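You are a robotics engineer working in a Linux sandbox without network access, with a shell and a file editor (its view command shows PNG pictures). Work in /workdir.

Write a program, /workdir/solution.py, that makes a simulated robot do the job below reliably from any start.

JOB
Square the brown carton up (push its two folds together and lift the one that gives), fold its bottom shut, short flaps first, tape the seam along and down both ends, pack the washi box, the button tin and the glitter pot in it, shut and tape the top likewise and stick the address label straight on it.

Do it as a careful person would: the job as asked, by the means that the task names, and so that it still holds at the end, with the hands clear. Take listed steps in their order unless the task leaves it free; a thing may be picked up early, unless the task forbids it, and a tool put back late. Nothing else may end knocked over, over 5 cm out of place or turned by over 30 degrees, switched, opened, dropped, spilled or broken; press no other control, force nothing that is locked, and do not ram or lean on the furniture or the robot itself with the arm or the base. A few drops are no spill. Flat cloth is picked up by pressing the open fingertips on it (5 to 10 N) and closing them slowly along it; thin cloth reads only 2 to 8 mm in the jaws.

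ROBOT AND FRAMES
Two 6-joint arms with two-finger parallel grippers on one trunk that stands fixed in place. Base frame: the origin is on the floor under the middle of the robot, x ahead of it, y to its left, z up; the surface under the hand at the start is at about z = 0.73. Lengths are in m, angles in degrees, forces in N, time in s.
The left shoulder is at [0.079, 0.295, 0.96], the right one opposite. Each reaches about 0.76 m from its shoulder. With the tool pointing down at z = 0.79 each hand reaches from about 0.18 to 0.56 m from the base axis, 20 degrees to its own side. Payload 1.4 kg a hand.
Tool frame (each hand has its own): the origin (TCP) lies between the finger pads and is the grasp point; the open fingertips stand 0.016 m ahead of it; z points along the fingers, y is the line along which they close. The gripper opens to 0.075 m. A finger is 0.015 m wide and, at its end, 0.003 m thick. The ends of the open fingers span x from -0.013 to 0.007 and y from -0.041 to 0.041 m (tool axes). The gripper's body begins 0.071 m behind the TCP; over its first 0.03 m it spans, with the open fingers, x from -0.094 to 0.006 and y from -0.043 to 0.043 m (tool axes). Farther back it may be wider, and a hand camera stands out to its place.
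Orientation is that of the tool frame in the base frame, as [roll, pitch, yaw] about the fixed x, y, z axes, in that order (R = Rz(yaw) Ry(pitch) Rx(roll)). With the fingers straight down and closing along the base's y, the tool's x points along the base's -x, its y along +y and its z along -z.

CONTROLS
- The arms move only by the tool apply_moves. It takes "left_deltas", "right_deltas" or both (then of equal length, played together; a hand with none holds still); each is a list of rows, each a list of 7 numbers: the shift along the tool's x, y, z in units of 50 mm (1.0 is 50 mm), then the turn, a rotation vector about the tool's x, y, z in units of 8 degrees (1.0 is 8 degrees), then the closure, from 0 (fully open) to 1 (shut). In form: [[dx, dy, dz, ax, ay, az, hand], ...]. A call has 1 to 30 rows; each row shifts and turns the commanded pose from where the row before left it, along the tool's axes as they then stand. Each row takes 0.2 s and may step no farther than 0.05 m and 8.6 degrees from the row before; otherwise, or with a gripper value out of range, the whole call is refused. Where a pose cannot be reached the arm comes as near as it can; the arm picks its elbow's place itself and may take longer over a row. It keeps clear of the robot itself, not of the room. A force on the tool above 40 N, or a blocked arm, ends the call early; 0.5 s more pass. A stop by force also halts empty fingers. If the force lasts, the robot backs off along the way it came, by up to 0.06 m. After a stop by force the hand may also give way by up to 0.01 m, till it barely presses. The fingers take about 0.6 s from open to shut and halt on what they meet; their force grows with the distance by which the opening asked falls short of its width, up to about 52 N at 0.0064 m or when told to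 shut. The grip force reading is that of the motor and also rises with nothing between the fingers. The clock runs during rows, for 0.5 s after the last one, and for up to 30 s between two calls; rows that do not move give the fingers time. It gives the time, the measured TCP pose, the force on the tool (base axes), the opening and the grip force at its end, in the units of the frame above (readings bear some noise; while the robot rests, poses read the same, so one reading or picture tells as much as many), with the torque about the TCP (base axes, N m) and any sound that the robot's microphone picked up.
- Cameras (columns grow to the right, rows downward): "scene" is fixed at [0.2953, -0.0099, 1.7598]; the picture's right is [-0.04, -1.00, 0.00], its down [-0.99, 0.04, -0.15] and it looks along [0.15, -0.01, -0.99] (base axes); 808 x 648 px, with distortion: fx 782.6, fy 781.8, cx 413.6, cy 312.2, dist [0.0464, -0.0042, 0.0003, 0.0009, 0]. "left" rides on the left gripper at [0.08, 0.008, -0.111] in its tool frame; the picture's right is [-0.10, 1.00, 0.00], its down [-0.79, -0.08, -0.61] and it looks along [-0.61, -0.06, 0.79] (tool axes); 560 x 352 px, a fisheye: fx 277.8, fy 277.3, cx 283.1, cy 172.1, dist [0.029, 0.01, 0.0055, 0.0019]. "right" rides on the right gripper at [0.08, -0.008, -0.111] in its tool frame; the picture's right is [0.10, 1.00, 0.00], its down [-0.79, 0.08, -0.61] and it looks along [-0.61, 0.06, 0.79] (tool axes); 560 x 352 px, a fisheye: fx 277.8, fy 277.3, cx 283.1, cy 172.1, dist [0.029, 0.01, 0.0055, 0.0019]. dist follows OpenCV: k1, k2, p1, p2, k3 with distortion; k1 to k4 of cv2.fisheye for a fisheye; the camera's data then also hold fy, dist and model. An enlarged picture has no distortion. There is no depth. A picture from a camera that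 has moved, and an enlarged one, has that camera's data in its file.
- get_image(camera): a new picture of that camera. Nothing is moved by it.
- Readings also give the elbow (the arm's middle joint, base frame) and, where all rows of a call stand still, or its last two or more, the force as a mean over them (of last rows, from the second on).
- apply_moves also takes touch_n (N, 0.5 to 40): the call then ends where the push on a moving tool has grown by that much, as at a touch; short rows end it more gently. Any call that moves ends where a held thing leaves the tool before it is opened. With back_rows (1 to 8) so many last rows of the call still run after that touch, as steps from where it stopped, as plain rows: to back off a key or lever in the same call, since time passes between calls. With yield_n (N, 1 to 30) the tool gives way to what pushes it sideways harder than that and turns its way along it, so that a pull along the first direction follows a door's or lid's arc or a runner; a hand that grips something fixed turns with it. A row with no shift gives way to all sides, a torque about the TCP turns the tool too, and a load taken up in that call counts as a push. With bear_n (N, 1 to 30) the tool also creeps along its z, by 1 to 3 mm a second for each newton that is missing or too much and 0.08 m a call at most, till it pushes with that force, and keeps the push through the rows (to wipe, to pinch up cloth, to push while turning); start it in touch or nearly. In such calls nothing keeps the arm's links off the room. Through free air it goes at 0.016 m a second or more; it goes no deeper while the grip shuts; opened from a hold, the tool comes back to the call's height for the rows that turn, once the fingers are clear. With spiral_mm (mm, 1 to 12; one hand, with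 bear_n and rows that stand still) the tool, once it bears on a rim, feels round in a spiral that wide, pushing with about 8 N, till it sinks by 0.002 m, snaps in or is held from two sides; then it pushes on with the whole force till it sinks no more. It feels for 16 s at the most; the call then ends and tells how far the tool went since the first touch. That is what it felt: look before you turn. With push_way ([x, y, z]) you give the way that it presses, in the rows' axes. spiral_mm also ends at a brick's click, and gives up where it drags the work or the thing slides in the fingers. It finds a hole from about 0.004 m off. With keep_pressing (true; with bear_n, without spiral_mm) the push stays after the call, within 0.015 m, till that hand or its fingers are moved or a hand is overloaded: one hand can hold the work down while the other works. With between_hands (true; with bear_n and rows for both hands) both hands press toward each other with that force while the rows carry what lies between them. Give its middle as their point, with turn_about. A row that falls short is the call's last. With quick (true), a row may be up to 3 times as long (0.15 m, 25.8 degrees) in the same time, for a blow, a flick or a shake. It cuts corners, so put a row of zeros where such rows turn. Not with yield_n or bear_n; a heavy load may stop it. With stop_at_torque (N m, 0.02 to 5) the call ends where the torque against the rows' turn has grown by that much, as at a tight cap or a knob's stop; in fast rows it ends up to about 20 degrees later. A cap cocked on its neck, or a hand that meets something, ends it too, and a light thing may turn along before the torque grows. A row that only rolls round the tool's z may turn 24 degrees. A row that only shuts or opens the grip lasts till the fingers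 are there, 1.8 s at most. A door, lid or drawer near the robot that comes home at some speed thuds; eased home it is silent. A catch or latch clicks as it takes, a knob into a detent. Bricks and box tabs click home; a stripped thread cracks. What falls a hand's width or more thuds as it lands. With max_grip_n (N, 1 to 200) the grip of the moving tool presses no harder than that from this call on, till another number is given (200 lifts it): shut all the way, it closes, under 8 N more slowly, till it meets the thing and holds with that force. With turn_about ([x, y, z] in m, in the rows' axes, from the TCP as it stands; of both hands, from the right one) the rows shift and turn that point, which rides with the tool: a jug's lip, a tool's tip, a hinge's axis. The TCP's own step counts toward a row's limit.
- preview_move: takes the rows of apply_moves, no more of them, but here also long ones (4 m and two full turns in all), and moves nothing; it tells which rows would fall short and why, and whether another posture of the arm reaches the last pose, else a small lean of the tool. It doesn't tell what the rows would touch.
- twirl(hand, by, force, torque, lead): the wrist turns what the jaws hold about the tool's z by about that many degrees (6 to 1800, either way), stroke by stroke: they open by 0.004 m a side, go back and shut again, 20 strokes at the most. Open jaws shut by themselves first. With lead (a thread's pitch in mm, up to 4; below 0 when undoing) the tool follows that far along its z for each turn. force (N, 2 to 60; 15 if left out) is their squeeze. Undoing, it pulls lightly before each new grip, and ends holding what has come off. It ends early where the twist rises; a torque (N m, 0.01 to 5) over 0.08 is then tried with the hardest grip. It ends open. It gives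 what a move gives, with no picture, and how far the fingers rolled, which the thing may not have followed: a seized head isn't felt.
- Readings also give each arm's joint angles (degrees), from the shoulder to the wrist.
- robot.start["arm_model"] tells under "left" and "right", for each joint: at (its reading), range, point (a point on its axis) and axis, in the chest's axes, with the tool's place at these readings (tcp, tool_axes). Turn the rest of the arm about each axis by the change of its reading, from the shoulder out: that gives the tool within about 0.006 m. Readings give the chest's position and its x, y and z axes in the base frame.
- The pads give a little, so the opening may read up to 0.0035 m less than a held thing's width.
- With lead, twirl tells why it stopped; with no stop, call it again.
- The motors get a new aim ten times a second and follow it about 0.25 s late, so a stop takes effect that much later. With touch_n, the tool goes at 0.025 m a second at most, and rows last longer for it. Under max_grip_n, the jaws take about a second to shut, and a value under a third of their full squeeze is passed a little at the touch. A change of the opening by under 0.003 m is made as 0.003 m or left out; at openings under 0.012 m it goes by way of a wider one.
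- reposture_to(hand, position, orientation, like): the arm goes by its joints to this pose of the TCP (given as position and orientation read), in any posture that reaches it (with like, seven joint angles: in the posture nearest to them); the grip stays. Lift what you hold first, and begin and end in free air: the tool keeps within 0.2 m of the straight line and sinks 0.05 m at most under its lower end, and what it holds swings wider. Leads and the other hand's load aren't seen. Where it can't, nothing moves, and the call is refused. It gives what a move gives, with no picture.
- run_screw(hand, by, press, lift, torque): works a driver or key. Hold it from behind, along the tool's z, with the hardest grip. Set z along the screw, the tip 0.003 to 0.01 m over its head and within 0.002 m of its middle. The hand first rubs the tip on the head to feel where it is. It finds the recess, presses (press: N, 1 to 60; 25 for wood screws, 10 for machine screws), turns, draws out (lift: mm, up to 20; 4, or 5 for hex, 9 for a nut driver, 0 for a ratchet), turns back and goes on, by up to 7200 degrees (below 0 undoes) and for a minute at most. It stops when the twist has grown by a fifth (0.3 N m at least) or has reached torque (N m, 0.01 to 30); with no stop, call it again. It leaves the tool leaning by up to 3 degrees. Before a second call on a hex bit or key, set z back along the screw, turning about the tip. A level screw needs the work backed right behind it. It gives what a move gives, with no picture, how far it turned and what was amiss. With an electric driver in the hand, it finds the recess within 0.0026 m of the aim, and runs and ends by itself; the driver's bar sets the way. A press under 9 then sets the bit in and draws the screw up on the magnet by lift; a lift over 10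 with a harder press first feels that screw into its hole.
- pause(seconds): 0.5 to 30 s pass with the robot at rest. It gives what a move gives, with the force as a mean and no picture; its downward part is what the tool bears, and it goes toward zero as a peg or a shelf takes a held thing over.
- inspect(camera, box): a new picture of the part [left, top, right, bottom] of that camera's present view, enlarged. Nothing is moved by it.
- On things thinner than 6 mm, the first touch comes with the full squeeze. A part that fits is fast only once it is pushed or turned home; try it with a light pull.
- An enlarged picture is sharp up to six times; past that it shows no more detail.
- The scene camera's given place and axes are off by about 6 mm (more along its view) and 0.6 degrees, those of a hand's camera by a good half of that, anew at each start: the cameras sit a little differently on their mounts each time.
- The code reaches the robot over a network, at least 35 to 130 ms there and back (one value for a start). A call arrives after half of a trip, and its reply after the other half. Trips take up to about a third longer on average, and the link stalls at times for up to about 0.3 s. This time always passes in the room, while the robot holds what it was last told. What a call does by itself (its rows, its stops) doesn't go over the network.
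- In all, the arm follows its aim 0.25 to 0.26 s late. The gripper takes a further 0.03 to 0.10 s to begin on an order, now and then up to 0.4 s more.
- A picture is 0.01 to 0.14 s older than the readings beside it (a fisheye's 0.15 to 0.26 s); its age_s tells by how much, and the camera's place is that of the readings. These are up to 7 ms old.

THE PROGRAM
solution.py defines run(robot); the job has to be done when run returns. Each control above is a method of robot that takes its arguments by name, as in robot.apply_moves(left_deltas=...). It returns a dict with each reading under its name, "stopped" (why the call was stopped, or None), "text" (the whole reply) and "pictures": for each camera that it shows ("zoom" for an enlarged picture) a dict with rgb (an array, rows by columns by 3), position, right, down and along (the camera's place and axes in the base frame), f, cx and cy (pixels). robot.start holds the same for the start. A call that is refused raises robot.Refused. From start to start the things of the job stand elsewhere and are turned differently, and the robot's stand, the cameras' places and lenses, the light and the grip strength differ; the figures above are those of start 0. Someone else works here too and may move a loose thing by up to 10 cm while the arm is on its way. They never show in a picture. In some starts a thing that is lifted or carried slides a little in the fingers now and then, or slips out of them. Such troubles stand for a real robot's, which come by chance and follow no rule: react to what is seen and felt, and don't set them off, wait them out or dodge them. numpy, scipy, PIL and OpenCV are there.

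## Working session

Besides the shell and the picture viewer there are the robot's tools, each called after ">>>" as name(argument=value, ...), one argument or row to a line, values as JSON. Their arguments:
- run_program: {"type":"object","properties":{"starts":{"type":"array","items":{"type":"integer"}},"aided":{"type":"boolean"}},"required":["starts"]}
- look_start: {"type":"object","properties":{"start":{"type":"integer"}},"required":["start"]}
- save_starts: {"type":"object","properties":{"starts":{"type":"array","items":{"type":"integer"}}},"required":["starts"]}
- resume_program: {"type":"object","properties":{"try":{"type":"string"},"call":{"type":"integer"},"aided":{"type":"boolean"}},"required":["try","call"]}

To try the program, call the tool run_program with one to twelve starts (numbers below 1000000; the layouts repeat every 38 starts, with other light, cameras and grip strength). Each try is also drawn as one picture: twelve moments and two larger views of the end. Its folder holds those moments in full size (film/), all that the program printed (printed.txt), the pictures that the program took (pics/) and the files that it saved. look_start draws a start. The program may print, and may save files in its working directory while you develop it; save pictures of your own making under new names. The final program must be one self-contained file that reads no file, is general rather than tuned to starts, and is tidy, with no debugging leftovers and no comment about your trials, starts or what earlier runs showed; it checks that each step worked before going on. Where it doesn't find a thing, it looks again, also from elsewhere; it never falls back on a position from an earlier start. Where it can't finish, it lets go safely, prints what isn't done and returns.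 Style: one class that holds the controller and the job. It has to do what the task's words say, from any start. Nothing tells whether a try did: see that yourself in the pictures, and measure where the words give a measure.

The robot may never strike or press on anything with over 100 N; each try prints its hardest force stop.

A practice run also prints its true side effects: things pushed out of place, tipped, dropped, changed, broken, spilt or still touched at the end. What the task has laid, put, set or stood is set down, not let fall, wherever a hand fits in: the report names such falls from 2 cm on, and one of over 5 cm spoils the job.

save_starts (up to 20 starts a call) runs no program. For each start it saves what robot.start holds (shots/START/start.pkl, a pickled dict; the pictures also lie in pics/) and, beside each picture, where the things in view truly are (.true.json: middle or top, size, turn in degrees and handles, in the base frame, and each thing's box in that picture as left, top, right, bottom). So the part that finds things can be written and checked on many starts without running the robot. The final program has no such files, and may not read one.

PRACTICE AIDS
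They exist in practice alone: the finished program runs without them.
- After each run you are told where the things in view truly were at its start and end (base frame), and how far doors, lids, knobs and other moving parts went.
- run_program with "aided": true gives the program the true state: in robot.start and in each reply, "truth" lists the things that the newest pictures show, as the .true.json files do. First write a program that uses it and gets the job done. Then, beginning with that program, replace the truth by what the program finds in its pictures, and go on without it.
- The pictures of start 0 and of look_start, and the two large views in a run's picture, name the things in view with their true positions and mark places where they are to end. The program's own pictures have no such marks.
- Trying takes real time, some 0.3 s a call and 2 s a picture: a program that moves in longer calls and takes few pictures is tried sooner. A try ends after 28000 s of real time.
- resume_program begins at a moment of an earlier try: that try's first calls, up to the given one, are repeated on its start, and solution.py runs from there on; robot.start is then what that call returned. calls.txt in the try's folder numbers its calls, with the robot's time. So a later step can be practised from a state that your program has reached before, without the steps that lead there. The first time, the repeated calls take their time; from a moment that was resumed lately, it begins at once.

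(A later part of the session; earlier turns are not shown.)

```bash
cd /workdir; wc -l src/*.py; cat src/50_tape.py
```

```text
   220 src/10_geo.py
    70 src/15_vis.py
   300 src/16_fit.py
   162 src/20_ctl.py
   135 src/30_see.py
   359 src/40_carton.py
   195 src/50_tape.py
   204 src/60_pack.py
   147 src/70_label.py
   158 src/80_job.py
     4 src/90_run.py
  1954 total

    # The tape gun

    def gun_grasp(self, gun, hold, up=0, back=0):
        """The pose that holds the lying gun by its handle. hold gives the tool's axes in those of the gun."""
        return gun.handle + turn(Z, gun.yaw) @ (GUN_GRIP - back * X) + up * Z, turn(Z, gun.yaw) @ hold

    def best_hold(self, *places, back=0):
        """A hold with which the right hand reaches the gun at each of these places, or None."""
        def worth(hold):
            poses = [self.gun_grasp(place, hold, up, back) for place in places for up in (0, 0.08)]
            return min(min(margin('right', *pose), 500 * clearance(*pose, self.others()), 8) for pose in poses)

        leans = (25, 10, 35, -5, -20, -33, -45)[:7 if back else 5]
        hold = max((turn(Y, -lean) @ turn(Z, roll) @ DOWN for roll in (0, 180) for lean in leans), key=worth)
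        return hold if worth(hold) > 0 else None

    def gun_lies_at(self, place):
        return (np.linalg.norm(self.gun.handle - place.handle) < 0.03 and abs(wrap(self.gun.yaw - place.yaw)) < 12
                and self.gun.stance == place.stance)

    def grip_gun(self, hold, back=0, force=200):
        """Closes the fingers on the gun's handle, so far back from the usual spot.

        Where the backs of the fingers face the roll, they come down well behind it and then slide forward."""
        expected = self.gun
        self.closure['right'] = OPEN
        self.travel('right', *self.gun_grasp(expected, hold, 0.08, back))
        self.trim('right')
        seen = fit_gun(self.glance('right'), expected)
        self.gun = seen or expected
        if not (seen and self.gun_lies_at(expected)):
            raise InterruptedError('the tape gun is not where it was')
        self.gun_home = self.gun_home or seen
        low, behind = self.gun_rest.handle[2] - seen.handle[2], max(back, 0.03 * (hold[0, 0] < 0))
        self.move(0.015, right=[self.gun_grasp(seen, hold, *stage) for stage in ((0.05, behind), (low + 0.008, behind), (low, back))])
        self.grip(force, right=SHUT)
        if abs(self.now['right_opening'] - HANDLE_WIDTH) > 0.006:
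            self.grip(right=OPEN)
            raise InterruptedError('the fingers missed the handle of the tape gun')

    def take_gun(self, hold):
        self.grip_gun(hold)
        self.hold, self.load['right'] = hold, (hold.T @ (GUN_MIDDLE - GUN_GRIP), GUN_WEIGHT * Z)
        self.shift(0.015, right=0.05 * Z)

    def skim(self, pose):
        """Carries the gun to a pose by the arm's joints, low over the table and without swinging out to the left."""
        outline = (GUN_OUTLINE - GUN_GRIP) @ self.hold
        way = [tool_pose('right', angles) for angles in np.linspace(*(joints('right', *end)[0] for end in (self.goal['right'], pose)), 7)]
        bounds = np.array([(0, position[1] + (outline @ axes[1]).max(), position[2] + (outline @ axes[2]).min()) for position, axes in way])
        wanted = np.linspace(bounds[0], bounds[-1], 7)
        wanted[1:-1, 1] = np.minimum(bounds[1:-1, 1], wanted[:, 1].max() - 0.015)
        self.sag['right'] = 0 * Z, np.eye(3)
        self.move(0.045, 8, right=[(position + shift, axes) for (position, axes), shift in zip(way, wanted - bounds)][1:])

    def lay_gun(self, place):
        self.pivot['right'] = FINGERTIP * Z
        self.skim(self.gun_grasp(place, self.hold, 0.045))
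        self.trim('right')
        self.move(0.008, right=self.gun_grasp(place, self.hold, 0.005))
        self.load['right'] = 0 * Z, 0 * Z
        self.move(0.004, 2, right=self.gun_grasp(place, self.hold))
        self.grip(right=OPEN)
        self.gun, self.hold = place, None
        self.shift(right=0.12 * Z)

    def turn_gun_over(self, hold):
        """Lifts the gun loosely by the end of its handle till it hangs, and lowers it onto its other side."""
        def propped(nose, angle, up=0):
            return self.gun_grasp(self.gun_rest, other, 0.25 * sin(angle) + up, 0.27 * cos(angle) - nose)

        other = CARRYING_HOLD if hold[0, 0] > 0 else TAPING_HOLD
        self.grip_gun(hold, HANDLE_END, 15)
        position, axes = self.goal['right']
        inward = flat(BASE['right'] - position)
        self.move(0.012, right=(position + 0.29 * Z + inward * max(1 - 0.4 / np.linalg.norm(inward), 0), axes))
        self.swing(right=propped(0.05, 90, 0.04))
        self.wait(2)
        self.move(0.01, right=[propped(*stage) for stage in ((0.05, 90), (0.05, 70), (0.05, 50), (0.07, 35), (0.14, 15), (0.205, 0))])
        self.grip(right=OPEN)
        self.gun = self.gun_rest
        self.lift(0.12, 'right')

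    def draw_gun(self):
        """Presses on the gun's roll, and tips the gun over where it stands on edge or else draws it into reach."""
        roll, plate = gun_point(self.gun, GUN_ROLL), -gun_axes(self.gun)[:, 2]
        if abs(plate[2]) < 0.5:
            by = 0.08 * plate * np.sign((gun_point(self.gun_rest, GUN_ROLL) - roll) @ plate + 0.05)
            self.drag('right', roll + ROLL_RADIUS * Z + 0.1 * by, by, 0, 12)
        else:
            by = np.array([max(0.36 - self.gun.handle[0], self.edge + 0.08 - roll[0]), -0.6 - self.gun.handle[1], 0])
            self.drag('right', roll + 0.025 * Z, by, 0, 16)
        self.gun = self.gun._replace(handle=self.gun.handle + by)

    def bring_gun(self, place):
        """Sees to it that the gun lies at a place, the right way up."""
        def carry():
            if self.gun.stance == 'flat' and (hold := self.best_hold(self.gun, place)) is not None:
                self.take_gun(hold)
                self.lay_gun(place)
            elif self.gun.stance == 'flipped' and (hold := self.best_hold(self.gun, back=HANDLE_END)) is not None:
                self.turn_gun_over(hold)
            else:
                self.draw_gun()

        def there():
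            self.find_gun()
            return self.gun_lies_at(place)

        if not there():
            self.insist('moving the tape gun', carry, there, 10)

    def roller_at(self, across, along, up):
        """The tool pose that puts the middle of the hanging gun's roller at a point by the seam."""
        gun = turn(Z, self.yaw) @ turn(X, 20) @ axes_from(-X, -Z)
        return self.at(across, along, up) + gun @ (GUN_GRIP - ROLLER), gun @ TAPING_HOLD

    def hold_down(self):
        """Presses both long flaps shut under the open left fingers, and looks how far the carton has swayed."""
        axes = slanting('left', 48, -1, self.yaw) @ turn(Z, 180)
        self.closure['left'] = OPEN
        self.swing(left=tip(self.at(0, 0.07, 0.1), axes), right=PARKED['right'])
        self.move(left=tip(self.at(0, 0.07, 0.06), axes))
        self.trim('left')
        self.move(0.008, left=tip(self.at(0, 0.07, 0.03), axes))
        self.move(0.008, left=(*tip(self.at(0, 0.07, 0), axes), -8 * Z))
        self.bear_down(21, 'left')
        self.middle, self.yaw = fit_held_carton(self.look(self.middle, 0.45), self.middle, self.yaw, self.level)

    def roller_reading(self):
        """Where the roller is read to be, from the middle of the carton's rim."""
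        return (self.tip_of('right') - self.middle) @ turn(Z, self.yaw)

    def roll(self, along, up, inward=0, down=0, step=0.005):
        """Takes the roller to a point, pushing with these forces, and steers it back toward its track."""
        push = inward * turn(Z, self.yaw) @ Y - down * Z
        self.move(step, right=(*self.roller_at(self.track + self.steer, along, up), push))
        self.steer += 0.4 * (self.track - self.roller_reading()[0]) * (inward > 0)

    def roll_up_end(self):
        """Rolls up the carton's end and over its edge. Returns where along the seam the roller met the end."""
        end = -HALF_LENGTH - ROLLER_RADIUS
        self.skim(self.roller_at(0, end - 0.05, TABLE + 0.05 - self.level))
        self.move(right=self.roller_at(self.track, end - 0.035, -0.058))
        self.trim('right')
        self.steer = -0.003
        self.roll(end, -0.058, 12, step=0.008)
        self.roll(end, -0.024, 12)
        end = self.roller_reading()[1] - 0.011
        for up in np.arange(-0.014, 0.025, 0.006):
            self.roll(end, up, 9)
            if self.roller_reading()[1] > end + 0.028:
                return end
        raise InterruptedError('the roller did not get over the edge')

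    def roll_along_seam(self, end):
        """Presses the roller onto the seam, rolls it back nearly to the edge and then on past the middle."""
        self.steer = 0.007
        self.roll(end + 0.035, self.roller_reading()[2], step=0.012)
        self.roll(end + 0.035, ROLLER_RADIUS - 0.004, 3, 12, 0.008)
        top = np.clip(self.roller_reading()[2], 0, 0.02) - 0.004
        for along in np.arange(0.027, 0.005, -0.005):
            if self.roller_reading()[1] > end + 0.03:
                self.roll(end + along, top, 3, 12)
        for along in np.linspace(end + 0.06, 0.025, 4):
            self.steer -= 0.003
            self.roll(along, top, 3, 12, 0.007)
            if self.lag('right')[2] < -0.012:
                raise InterruptedError('the roller ran off the carton')

    def tape_half(self):
        """Rolls tape up the right end of the carton and along the seam past the middle, then tears it off."""
        self.hold_down()
        self.take_gun(TAPING_HOLD)
        self.pivot['right'] = TAPING_HOLD.T @ (ROLLER - GUN_GRIP)
        self.roll_along_seam(self.roll_up_end())
        self.move(0.015, right=[(*self.roller_at(0, 0.02, 0.04), 0 * Z), self.roller_at(0, -0.02, 0.1)])
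        self.move(right=[self.roller_at(0, -HALF_LENGTH - aside, up) for aside, up in (
            (-0.06, 0.045), (0.03, 0.045), (0.062, 0), (0.062, TABLE + 0.05 - self.level))])
        self.lay_gun(self.gun_rest)
        self.lift(0.1, 'left')

    def taped_share(self, camera, start, end):
        """How much of a stretch shows tape. It is measured from the carton's right edge: down the end below zero, else along the seam."""
        way = np.arange(start, end, 0.002)
        points = grid(np.arange(-0.06, 0.061, 0.002), np.maximum(way, 0) - HALF_LENGTH, np.minimum(way, 0))
        return tape_cover(camera, self.middle + points @ turn(Z, self.yaw).T)

    def half_taped(self):
        """Whether tape runs without a gap up the right end and along the shut seam to its middle."""
        scene = self.find_carton()
        side = self.peek('right', self.at(0, -HALF_LENGTH, -0.01), self.at(-0.01, -HALF_LENGTH - 0.16, 0.11))
        return (self.taped_share(side, -0.036, 0.026) > 0.92
                and max(self.taped_share(camera, 0.015, HALF_LENGTH) for camera in (side, scene)) > 0.95)
```

```bash
cd /workdir; cat src/10_geo.py src/20_ctl.py src/80_job.py src/90_run.py
```

```text
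"""Squares up, closes, packs, tapes and labels a carton with two arms."""
from collections import namedtuple
from contextlib import contextmanager, suppress
from itertools import product

import cv2
import numpy as np
from scipy import ndimage, optimize
from scipy.spatial.transform import Rotation

X, Y, Z = np.eye(3)
DOWN = np.diag([-1.0, 1.0, -1.0])
HANDS = ('left', 'right')
SIDE = {'left': 1, 'right': -1}
BASE = {hand: np.array([0.06, 0.3 * SIDE[hand], 0.96]) for hand in HANDS}
OPEN, SHUT = 0.0, 1.0
JOINT_RANGE = np.array([[-148, 173], [-88, 118], [2, 175], [-88, 88], [2, 178], [-118, 118]])
STIFFNESS = np.array([300, 300, 300, 25, 14, 12])
FINGERTIP, SPAN = 0.016, 0.075

TABLE = 0.73
HALF_LENGTH, HALF_WIDTH, WALL, FLAP, CARD = 0.1134, 0.0833, 0.096, 0.08, 0.0035
HEADING = 15
ROLLER, ROLLER_RADIUS = np.array([0.231, -0.034, 0.0]), 0.012
GUN_GRIP, GUN_MIDDLE, GUN_WEIGHT = np.array([0.035, 0.0, -0.007]), np.array([0.11, 0.012, 0.0]), 4.9
MAT, FLOOR = TABLE + 0.006, TABLE + 0.008
GOODS = {'washi box': (0.1, 0.046, 0.028), 'button tin': (0.052, 0.052, 0.032), 'glitter pot': (0.042, 0.042, 0.05)}
SLOTS = {'washi box': (-0.032, -0.032, 0), 'button tin': (-0.028, 0.064, -20), 'glitter pot': (0.03, -0.006, 0)}
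FORK = 0.04
HANDLE_WIDTH, HANDLE_END = 0.022, 0.065
LABEL_HEIGHT, LABEL_OFFSET = TABLE + 0.081, 0.036
LABEL = 0.076, 0.114, 0
GUN_ROLL, ROLL_RADIUS = np.array([0.126, 0.027, 0.0]), 0.0535
# How the tape gun may rest: its roll and pitch, and the height of its handle.
STANCES = {'flat': (0, 0, 0.029), 'flipped': (180, -3, 0.022), 'on its nose': (90, -7, 0.018), 'on its roll': (-90, -20, 0.032)}
GUN_OUTLINE = np.array([ROLLER] + [(x, y, z) for z in (-0.03, 0.03) for x, y in (
    (-0.062, 0), (0.1, 0.078), (0.15, 0.078), (0.245, -0.03), (0.235, -0.047))])
GUN_PLATE = np.array([(x, y, -0.027) for x, y in ((0.048, -0.015), (0.048, 0.04), (0.155, 0.044), (0.241, -0.027), (0.232, -0.037))])
FINGERS = np.array([(x, side * y, z) for side in (1, -1) for x, y, z in (
    (0.007, 0.003, 0.016), (-0.006, 0.003, 0.016), (0.01, 0.009, -0.015), (0.012, 0.016, -0.05), (-0.066, 0.008, -0.05))])
LYING, UPENDED, UPRIGHT = TABLE, TABLE + 0.177, TABLE + 0.097


def unit(vector):
    return np.asarray(vector, float) / np.linalg.norm(vector)


def sin(degrees):
    return np.sin(np.radians(degrees))


def cos(degrees):
    return np.cos(np.radians(degrees))


def wrap(degrees, period=360):
    return (degrees + period / 2) % period - period / 2


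def flat(vector):
    return vector * np.array([1, 1, 0])


def bearing(vector):
    return np.degrees(np.arctan2(vector[1], vector[0]))


def turn(axis, degrees):
    x, y, z = unit(axis)
    cross = np.array([[0, -z, y], [z, 0, -x], [-y, x, 0]])
    return np.eye(3) + sin(degrees) * cross + (1 - cos(degrees)) * cross @ cross


def turn_vector(axes):
    return Rotation.from_matrix(axes).as_rotvec(degrees=True)


def axes_from(z, x):
    z = unit(z)
    x = unit(x - z * (x @ z))
    return np.column_stack([x, np.cross(z, x), z])


def tip(point, axes):
    """The tool pose that puts the fingertips at a point."""
    return np.asarray(point, float) - FINGERTIP * axes[:, 2], axes


def leaning(hand, sideways, forward, yaw=0):
    """Tool axes with the fingers down, tilted toward the other hand and away from the robot."""
    return turn(Z, yaw) @ turn(X, -SIDE[hand] * sideways) @ turn(Y, -forward) @ DOWN


def slanting(hand, slope, forward, yaw):
    """Tool axes with the fingers sloping down toward the other hand, closing level, the camera on top."""
    return turn(Z, yaw) @ turn(Y, -forward) @ turn(X, -SIDE[hand] * (90 - slope)) @ turn(Z, -90 * -SIDE[hand]) @ DOWN


def joints(hand, position, axes):
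    """Joint angles for a tool pose, and the arm's stretch (over 1: out of reach)."""
    mirror = -SIDE[hand]
    wrist = position - axes @ [0.044, 0, 0.1664] - BASE[hand]
    heading = bearing(wrist)
    local = turn(Z, -heading) @ axes
    pitch, yaw = np.arctan2(-local[2, 2], local[0, 2]), np.arcsin(np.clip(local[1, 2], -1, 1))
    out = np.hypot(*wrist[:2]) - 0.02 - 0.074 * np.cos(pitch)
    up = wrist[2] + 0.074 * np.sin(pitch)
    upper, fore, span = 0.264, 0.25224, np.hypot(out, up)
    shoulder = np.arctan2(out, up) - np.arccos(np.clip((upper**2 + span**2 - fore**2) / (2 * upper * span), -1, 1))
    elbow = np.pi + 0.24018 - np.arccos(np.clip((upper**2 + fore**2 - span**2) / (2 * upper * fore), -1, 1))
    back = np.array([np.sin(pitch), 0, np.cos(pitch)]) @ local
    roll = np.arctan2(back[1], -back[0])
    rest = np.degrees([shoulder, elbow, pitch - shoulder - elbow + np.pi / 2, np.pi / 2 - mirror * yaw, mirror * roll])
    return np.r_[mirror * heading, rest], span / (upper + fore)


def tool_pose(hand, angles):
    """The tool pose for joint angles."""
    mirror = -SIDE[hand]
    heading, shoulder, elbow, bend, yaw, roll = angles
    forearm = shoulder + elbow - 13.761
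    arm = turn(Z, mirror * heading)
    link = arm @ turn(Y, shoulder + elbow + bend - 90)
    axes = link @ turn(Z, mirror * (90 - yaw)) @ axes_from(X, -Z) @ turn(Z, mirror * roll)
    wrist = arm @ (0.02 * X + 0.264 * turn(Y, shoulder) @ Z + 0.25224 * turn(Y, forearm) @ Z) + 0.074 * link @ X
    return wrist + BASE[hand] + axes @ [0.044, 0, 0.1664], axes


def margin(hand, position, axes):
    """How far a pose lies inside the arm's reach, in about degrees."""
    angles, stretch = joints(hand, position, axes)
    return min((angles - JOINT_RANGE[:, 0]).min(), (JOINT_RANGE[:, 1] - angles).min(), (1 - stretch) * 500)


def pressing(hand, point, roll):
    """The steepest pose in which the fingertips reach down on a point."""
    poses = [tip(point, leaning(hand, 0, lean, bearing(point - BASE[hand])) @ turn(Z, roll)) for lean in range(10, 66, 5)]
    return next((pose for pose in poses if min(margin(hand, pose[0] + up * Z, pose[1]) for up in (-0.01, 0.04)) > 5), poses[-1])


NUDGES = [turn(axis, by) for axis in (X, Y, Z, X + Y, X - Y, X + Z, X - Z, Y + Z, Y - Z) for by in (2, -2)]


def eased(hand, position, axes, pivot):
    """The pose, tilted about a point of the tool as far as is needed to reach it, or else one near it."""
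    point = position + axes @ pivot
    for _ in range(30):
        if margin(hand, point - axes @ pivot, axes) >= 2:
            break
        axes = max((nudge @ axes for nudge in NUDGES), key=lambda a: margin(hand, point - a @ pivot, a))
    position = point - axes @ pivot
    if margin(hand, position, axes) > 0:
        return position, axes
    return tool_pose(hand, np.clip(joints(hand, position, axes)[0], JOINT_RANGE[:, 0] + [2, 2, 22, 2, 2, 2], JOINT_RANGE[:, 1] - 2))


def pushing(hand, position, axes, forces):
    """The aim at which the soft arm, at this pose, exerts the forces, each given with its point on the tool."""
    angles = joints(hand, position, axes)[0]
    poses = [tool_pose(hand, angles + step) for step in np.vstack([np.zeros(6), np.eye(6)])]
    torque = np.zeros(6)
    for point, force in forces:
        places = np.array([p + a @ point for p, a in poses])
        torque += np.degrees(places[1:] - places[0]) @ force
    if not torque.any():
        return position, axes
    return tool_pose(hand, np.clip(angles + np.degrees(torque / STIFFNESS), *(JOINT_RANGE + [1, -1]).T))


# An upright box: the middle of its top, its turn, and its length, width and height.
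Block = namedtuple('Block', 'top yaw size')

# The resting tape gun: the middle of its handle, its turn, and its stance.
Gun = namedtuple('Gun', 'handle yaw stance')

# How the label is pinched: from how far round its side, with what slope across and tilt along it, and the camera's side.
Pinch = namedtuple('Pinch', 'hand side slope tilt flip')

# The open hand as balls in the tool's axes: x, y, z and radius. The first eight are the fingers.
HAND_BALLS = np.array([(x, side * y, z, radius) for x, y, z, radius in (
    (-0.003, 0.038, 0.012, 0.007), (0, 0.038, -0.02, 0.008), (-0.025, 0.038, -0.012, 0.008), (-0.05, 0.038, -0.036, 0.008),
    (-0.08, 0.036, -0.064, 0.01), (-0.08, 0.03, -0.088, 0.016), (-0.008, 0.03, -0.088, 0.016), (-0.044, 0.01, -0.125, 0.04),
    (-0.044, 0.01, -0.17, 0.04), (0.04, 0, -0.122, 0.01), (0.088, 0.005, -0.12, 0.02)) for side in (1, -1)])


def distance(points, block):
    local = (points - block.top) @ turn(Z, block.yaw)
    local[..., :2] = abs(local[..., :2]) - np.array(block.size[:2]) / 2
    return np.linalg.norm(np.maximum(local, 0), axis=-1)


def balls(position, axes, closure=OPEN):
    centres = HAND_BALLS[:, :3].copy()
    centres[:8, 1] *= 1 - 0.9 * closure
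    return position + centres @ axes.T


def swept(hand, start, end, count):
    """Poses on the way between two sets of joint angles, raised at the shoulder where the hand would dip."""
    way = np.linspace(start, end, count + 1)
    lowest = np.array([balls(*tool_pose(hand, angles))[:, 2].min() for angles in way])
    way[:, 1] -= 150 * np.maximum(np.linspace(lowest[0], lowest[-1], count + 1) - lowest, 0)
    return [tool_pose(hand, angles) for angles in way[1:]]


def gap(pose, other):
    """The least gap between two hands."""
    apart = np.linalg.norm(balls(*pose)[:, None] - balls(*other), axis=-1)
    return (apart - HAND_BALLS[:, 3] - HAND_BALLS[:, 3:]).min()


def clearance(position, axes, blocks, closure=OPEN):
    """The least gap between the hand and the blocks or the mat."""
    points, radii = balls(position, axes, closure), HAND_BALLS[:, 3]
    return min((points[:, 2] - MAT - radii)[6:].min(), *((distance(points, block) - radii).min() for block in blocks))


PARKED = {hand: tip(BASE[hand] + 0.08 * Z + radius * turn(Z, heading) @ X, leaning(hand, 0, 35, heading))
          for hand, heading, radius in (('left', -3, 0.22), ('right', -100, 0.3))}
CARRYING_HOLD, TAPING_HOLD = turn(Y, -25) @ DOWN, turn(Y, -20) @ turn(Z, 180) @ DOWN


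class Packer:
    """Drives both arms through the job. A move that is stopped raises InterruptedError,
    and a step that cannot be finished RuntimeError."""

    def __init__(self, robot):
        self.robot = robot
        self.now = robot.start
        self.aim = {hand: self.pose(hand) for hand in HANDS}
        self.closure = {hand: OPEN for hand in HANDS}
        self.goal = dict(self.aim)
        self.sag = {hand: (np.zeros(3), np.eye(3)) for hand in HANDS}
        self.push = {hand: np.zeros(3) for hand in HANDS}
        self.pivot = {hand: FINGERTIP * Z for hand in HANDS}
        self.load = {hand: (np.zeros(3), np.zeros(3)) for hand in HANDS}
        self.misread = {hand: np.zeros(3) for hand in HANDS}
        self.adrift = set()
        self.hold = self.gun_home = self.laid_label = None
        self.label_pressed = False
        self.things, self.wood, self.taken_from = {'trunk': Block(0.855 * Z, 0, (0.32, 0.94, 1))}, {}, {}
        self.eye_error = np.zeros(3)
        self.track = self.steer = 0

    # Moving

    def pose(self, hand):
        axes = Rotation.from_euler('xyz', self.now[hand + '_orientation'], degrees=True).as_matrix()
        return np.array(self.now[hand + '_position'], float), axes

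    def tip_of(self, hand):
        position, axes = self.pose(hand)
        return position + axes @ self.pivot[hand]

    def reaching(self, hand, point, axes):
        """The pose that puts the hand's working point at a point."""
        return point - axes @ self.pivot[hand], axes

    def touching(self, hand, point, axes):
        """The pose in which a hand that leans toward the other one truly has its fingertips at a point."""
        return tip(point + self.misread[hand], axes)

    def play(self, poses, **limits):
        count = max(map(len, poses.values()), default=0)
        for first in range(0, count, 30):
            deltas = {}
            for hand, way in poses.items():
                rows = deltas[hand + '_deltas'] = []
                for position, axes in way[first:first + 30]:
                    at, facing = self.aim[hand]
                    rows.append([*(facing.T @ (position - at) / 0.05).tolist(),
                                 *(turn_vector(facing.T @ axes) / 8).tolist(), float(self.closure[hand])])
                    self.aim[hand] = position, axes
            self.now = self.robot.apply_moves(**deltas, **limits)
            shortfalls = [text for key, text in self.now.items() if ' hand out' in key]
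            self.adrift.update(HANDS if shortfalls or self.now['stopped'] else ())
            if self.now['stopped'] or any(count > 1 or 'short by 0.0 m' not in text for text in shortfalls):
                for hand in poses:
                    self.aim[hand] = self.goal[hand] = self.pose(hand)
                raise InterruptedError(self.now['stopped'] or 'a pose was out of reach')

    def move(self, step=0.03, degrees=7, **ways):
        """Takes each named hand straight through a pose or a list of poses, in step with the other.

        A pose may carry a third item, the force with which the hand pushes from there on."""
        ways = {hand: way if isinstance(way, list) else [way] for hand, way in ways.items()}
        poses = {hand: [self.aim[hand]] for hand in ways}
        for index in range(max(map(len, ways.values()), default=0)):
            legs = {}
            for hand, way in ways.items():
                position, axes, *push = way[min(index, len(way) - 1)]
                self.push[hand] = push[0] if push else self.push[hand]
                self.goal[hand] = position, axes = eased(hand, position, axes, self.pivot[hand])
                droop, twist = self.sag[hand]
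                position, axes = eased(hand, position + droop, twist @ axes, self.pivot[hand])
                position, axes = pushing(hand, position, axes, [(self.pivot[hand], self.push[hand]), self.load[hand]])
                at, facing = poses[hand][-1]
                legs[hand] = at, facing, position - at, turn_vector(facing.T @ axes)
            count = max(1, *(int(np.ceil(max(np.linalg.norm(shift) / step, np.linalg.norm(roll) / degrees) - 1e-6))
                             for _, _, shift, roll in legs.values()))
            for hand, (at, facing, shift, roll) in legs.items():
                poses[hand] += [(at + part * shift, facing @ Rotation.from_rotvec(part * roll, degrees=True).as_matrix())
                                for part in np.arange(1, count + 1) / count]
        self.play({hand: way[1:] for hand, way in poses.items()})

    def swing(self, **goals):
        """Takes each named hand to a pose by its joints, through free air."""
        ends = {}
        for hand, goal in goals.items():
            self.sag[hand], self.push[hand] = (np.zeros(3), np.eye(3)), np.zeros(3)
            self.goal[hand] = eased(hand, *goal[:2], self.pivot[hand])
            end = pushing(hand, *self.goal[hand], [self.load[hand]])
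            ends[hand] = np.clip(joints(hand, *self.aim[hand])[0], *JOINT_RANGE.T), joints(hand, *end)[0]
        for count in range(1, 200):
            poses = {hand: [self.aim[hand]] + swept(hand, *ends[hand], count) for hand in ends}
            if all(np.linalg.norm(p[0] - q[0]) < 0.045 and np.linalg.norm(turn_vector(p[1].T @ q[1])) < 8.3
                   for way in poses.values() for p, q in zip(way, way[1:])):
                break
        self.play({hand: way[1:] for hand, way in poses.items()})

    def shift(self, step=0.03, **shifts):
        self.move(step, **{hand: (self.goal[hand][0] + by, self.goal[hand][1]) for hand, by in shifts.items()})

    def lift(self, height, *hands):
        """Ends the hands' push and raises them."""
        self.push.update({hand: np.zeros(3) for hand in hands})
        self.shift(**{hand: height * Z for hand in hands})

    def lag(self, hand):
        """How far the working point is off its goal."""
        position, axes = self.goal[hand]
        return self.tip_of(hand) - position - axes @ self.pivot[hand]

    def trim(self, *hands):
        """Measures how far the soft arms hang off their goal in free air, and allows for it from here on."""
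        for hand in hands:
            (position, axes), (wanted, facing), (droop, twist) = self.pose(hand), self.goal[hand], self.sag[hand]
            self.sag[hand] = droop + 0.8 * (wanted - position), twist @ Rotation.from_rotvec(
                0.8 * turn_vector(facing @ axes.T), degrees=True).as_matrix()
        self.move(**{hand: self.goal[hand] for hand in hands})

    def urge(self, *hands):
        """Has the hands push harder, so that they make up their lag against something springy."""
        self.move(0.008, **{hand: (*self.goal[hand], self.push[hand] - 280 * self.lag(hand).clip(-0.018, 0.018)) for hand in hands})

    def bear_down(self, force, *hands):
        """Has the hands push down harder, step by step, till each is felt to bear with this force."""
        for _ in range(6):
            self.move(0.008, **{hand: (*self.goal[hand], self.push[hand] - 4 * Z)
                                for hand in hands if self.now[hand + '_contact_force'][2] < force})

    def grip(self, force=200, **closures):
        """Works the fingers. Where that is stopped, they do not stay closed on anything."""
        wider = {hand: min(closure, self.closure[hand]) for hand, closure in closures.items()}
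        self.closure.update(closures)
        try:
            self.play({hand: [self.aim[hand]] for hand in closures}, max_grip_n=force)
        except InterruptedError:
            self.closure.update(wider)
            self.play({hand: [self.aim[hand]] for hand in closures})
            raise

    def wait(self, seconds):
        self.now = self.robot.pause(seconds=seconds)

    def park(self, *hands):
        """Takes the hands up and aside, out of the scene camera's view."""
        away = {hand: PARKED[hand] for hand in hands or HANDS if not self.parked(hand)}
        if away:
            self.swing(**away)
        for hand in sorted(self.adrift.intersection(hands or HANDS)):
            self.realign(hand)

    def parked(self, hand):
        return np.linalg.norm(self.goal[hand][0] - PARKED[hand][0]) < 0.001

    def realign(self, hand):
        """Gives a parked hand its pose outright: after a stop it is only roughly known where it aims."""
        self.aim[hand] = position, axes = PARKED[hand]
        self.adrift.remove(hand)
        self.now = self.robot.reposture_to(hand=hand, position=position.tolist(), like=list(self.now[hand + '_joint angles']),
                                           orientation=Rotation.from_matrix(axes).as_euler('xyz', degrees=True).tolist())

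    # The job

    def recover(self):
        """Draws the hands back after a stop, and puts down what they still carry."""
        for height in (0.06, 0.04, 0.02, 0):
            self.sag = {hand: (np.zeros(3), np.eye(3)) for hand in HANDS}
            try:
                self.lift(height, *(hand for hand in HANDS if not self.parked(hand)))
                if self.hold is not None and self.now['right_opening'] > 0.01:
                    self.swing(right=self.gun_grasp(self.gun_rest, self.hold, 0.1))
                    self.lay_gun(self.gun_rest)
                self.hold, self.pivot['right'], self.load['right'] = None, FINGERTIP * Z, (0 * Z, 0 * Z)
                for hand, (position, axes) in list(self.taken_from.items()):
                    if self.now[hand + '_opening'] > 0.01:
                        self.travel(hand, position + 0.06 * Z, axes)
                        self.set_down(hand, (position, axes))
                self.taken_from.clear()
                self.rise(*HANDS)
                return self.park()
            except (InterruptedError, self.robot.Refused):
                continue

    @contextmanager
    def recovering(self):
        """Lets the job go on where the moves inside are stopped."""
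        try:
            yield
        except InterruptedError:
            self.recover()

    def insist(self, what, step, done, tries=4):
        """Repeats a step till a look shows that it has worked."""
        for _ in range(tries):
            with self.recovering():
                step()
            if done():
                return
        raise RuntimeError(f'{what} did not work')

    def find_goods(self):
        """Looks where the feeder and the goods that are not yet packed are."""
        self.find_label()
        for name in GOODS.keys() & self.things.keys():
            self.find_thing(name)

    def prepare(self):
        """Looks the table over, chooses the work place and clears the tape gun from it."""
        self.survey()
        self.gun = self.gun_rest = gun_at(np.clip(self.edge + 0.07, 0.3, 0.4), -0.65, 24)
        self.label = np.array([self.edge + 0.27, 0.2, LABEL_HEIGHT]), 0
        self.find_label()
        mat = feeder_parts(*self.label)[0]
        self.things.update({name: Block(mat.top + size[2] * Z, 0, size) for name, size in GOODS.items()},
                           carton=Block(np.array([self.edge + 0.18, -0.24, TABLE]), 0, (0, 0, 0)))
        self.find_carton(LYING)
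        self.calibrate()
        self.find_goods()
        nearest = min(self.things[name].top[1] - np.hypot(*self.things[name].size[:2]) / 2 for name in (*GOODS, 'feeder'))
        front = np.array([self.edge, np.clip(nearest - 0.19, -0.21, -0.15), TABLE])
        self.place = np.r_[np.clip(min(max(self.edge + 0.15, 0.435), self.edge + distance(front, self.things['leaflet']) - 0.2), 0.405, 0.47), front[1:]]
        self.bring_gun(self.gun_rest)

    def work_on_carton(self, what, step, done, *levels):
        """Repeats a step till a look at the carton shows that it has worked."""
        if not done():
            self.insist(what, step, lambda: self.find_carton(*levels) and done(), 7)

    def open_carton(self):
        def attempt():
            for _ in range(3):
                if self.shear < 20 and (np.linalg.norm(self.middle - place) > 0.025 or abs(self.yaw) > 10):
                    self.slide_flat(place)
                    self.find_carton()
            self.square_up(next(gaps))

        place = np.r_[min(max(self.edge + 0.08, 0.415), self.place[0]), self.place[1:]]
        gaps = iter((0.018, 0.027, 0.014, 0.033) * 2)
        self.find_carton()
        self.work_on_carton('squaring the carton', attempt, lambda: self.shear > 75)
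        self.work_on_carton('standing the carton up', self.stand_up, lambda: self.level == UPENDED, LYING, UPENDED)

    def fold(self):
        def squarely(step, yaw=8):
            if abs(wrap(yaw - self.yaw, 180)) > 17 or np.linalg.norm((self.middle - self.place)[:2]) > 0.035:
                self.arrange(self.place, wrap(yaw - self.yaw, 180))
            step()

        def short_flaps():
            if self.flaps[2:].max() > next(limits, -4):
                squarely(lambda: self.spread_long_flaps(next(reaches, 0.13)))
                self.find_carton()
            squarely(self.fold_flaps)

        def long_flaps():
            if self.flaps[2:].max() < 35 and (self.level == UPRIGHT or next(singly)):
                squarely(self.fold_near_flap_first)
            else:
                squarely(self.fold_flaps, 84)

        limits, reaches, singly = iter([1 if self.level == UPRIGHT else 5]), iter((0.11, 0.122)), iter((False, True) * 4)
        self.work_on_carton('folding the short flaps', short_flaps, lambda: self.flaps[:2].min() > 45)
        self.work_on_carton('folding the long flaps', long_flaps, lambda: self.flaps[2:].min() > 35)

    def tape(self):
        """Tapes the seam from each end in turn. Where the tape does not take, the roller is run a little to either side."""
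        def attempt():
            self.bring_gun(self.gun_rest)
            self.find_carton()
            self.fold()
            self.arrange(self.place, wrap(HEADING - self.yaw, 180))
            self.track = track + next(asides)
            self.tape_half()

        for by in (0, -180):
            self.arrange(self.place, wrap(HEADING - self.yaw, 180) + by)
            track, asides = self.track, iter((0, 0, 0.012, -0.012, 0, 0.024, -0.024, 0))
            self.insist('taping', attempt, self.half_taped, 8)

    def close_bottom(self):
        self.fold()
        self.tape()

    def turn_carton_over(self):
        self.arrange(self.place, wrap(HEADING - self.yaw, 180))
        offsets = iter((0.018, 0.03, 0.04, 0.05) * 2)
        self.work_on_carton('turning the carton over', lambda: self.turn_over(next(offsets)),
                            lambda: self.flaps[2:].max() < 35, UPENDED, UPRIGHT)
        self.level = UPRIGHT

    def pack_goods(self):
        """Packs the goods in their order, but those within reach before one that lies behind them."""
        while rest := [name for name in GOODS if name in self.things]:
            self.find_goods()
            self.pack(next((name for name in rest if self.best_reach(name, self.things[name])[0] >= 1), rest[-1]))

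    def close_top(self):
        self.find_carton()
        self.arrange(self.place, wrap(HEADING - self.yaw, 180))
        self.fold()
        self.tape()

    def put_gun_back(self):
        self.find_carton()
        self.arrange(self.place, 0)
        self.bring_gun(self.gun_home)

    def work(self):
        steps = [self.prepare, self.open_carton, self.close_bottom, self.turn_carton_over, self.pack_goods, self.close_top,
                 self.stick_label, self.put_gun_back]
        try:
            while steps:
                steps[0]()
                steps.pop(0)
            self.park()
        except (RuntimeError, InterruptedError, self.robot.Refused) as trouble:
            print(f'Stopped because {trouble}. Not done:', ', '.join(step.__name__.replace('_', ' ') for step in steps))
            self.recover()


def run(robot):
    Packer(robot).work()
```

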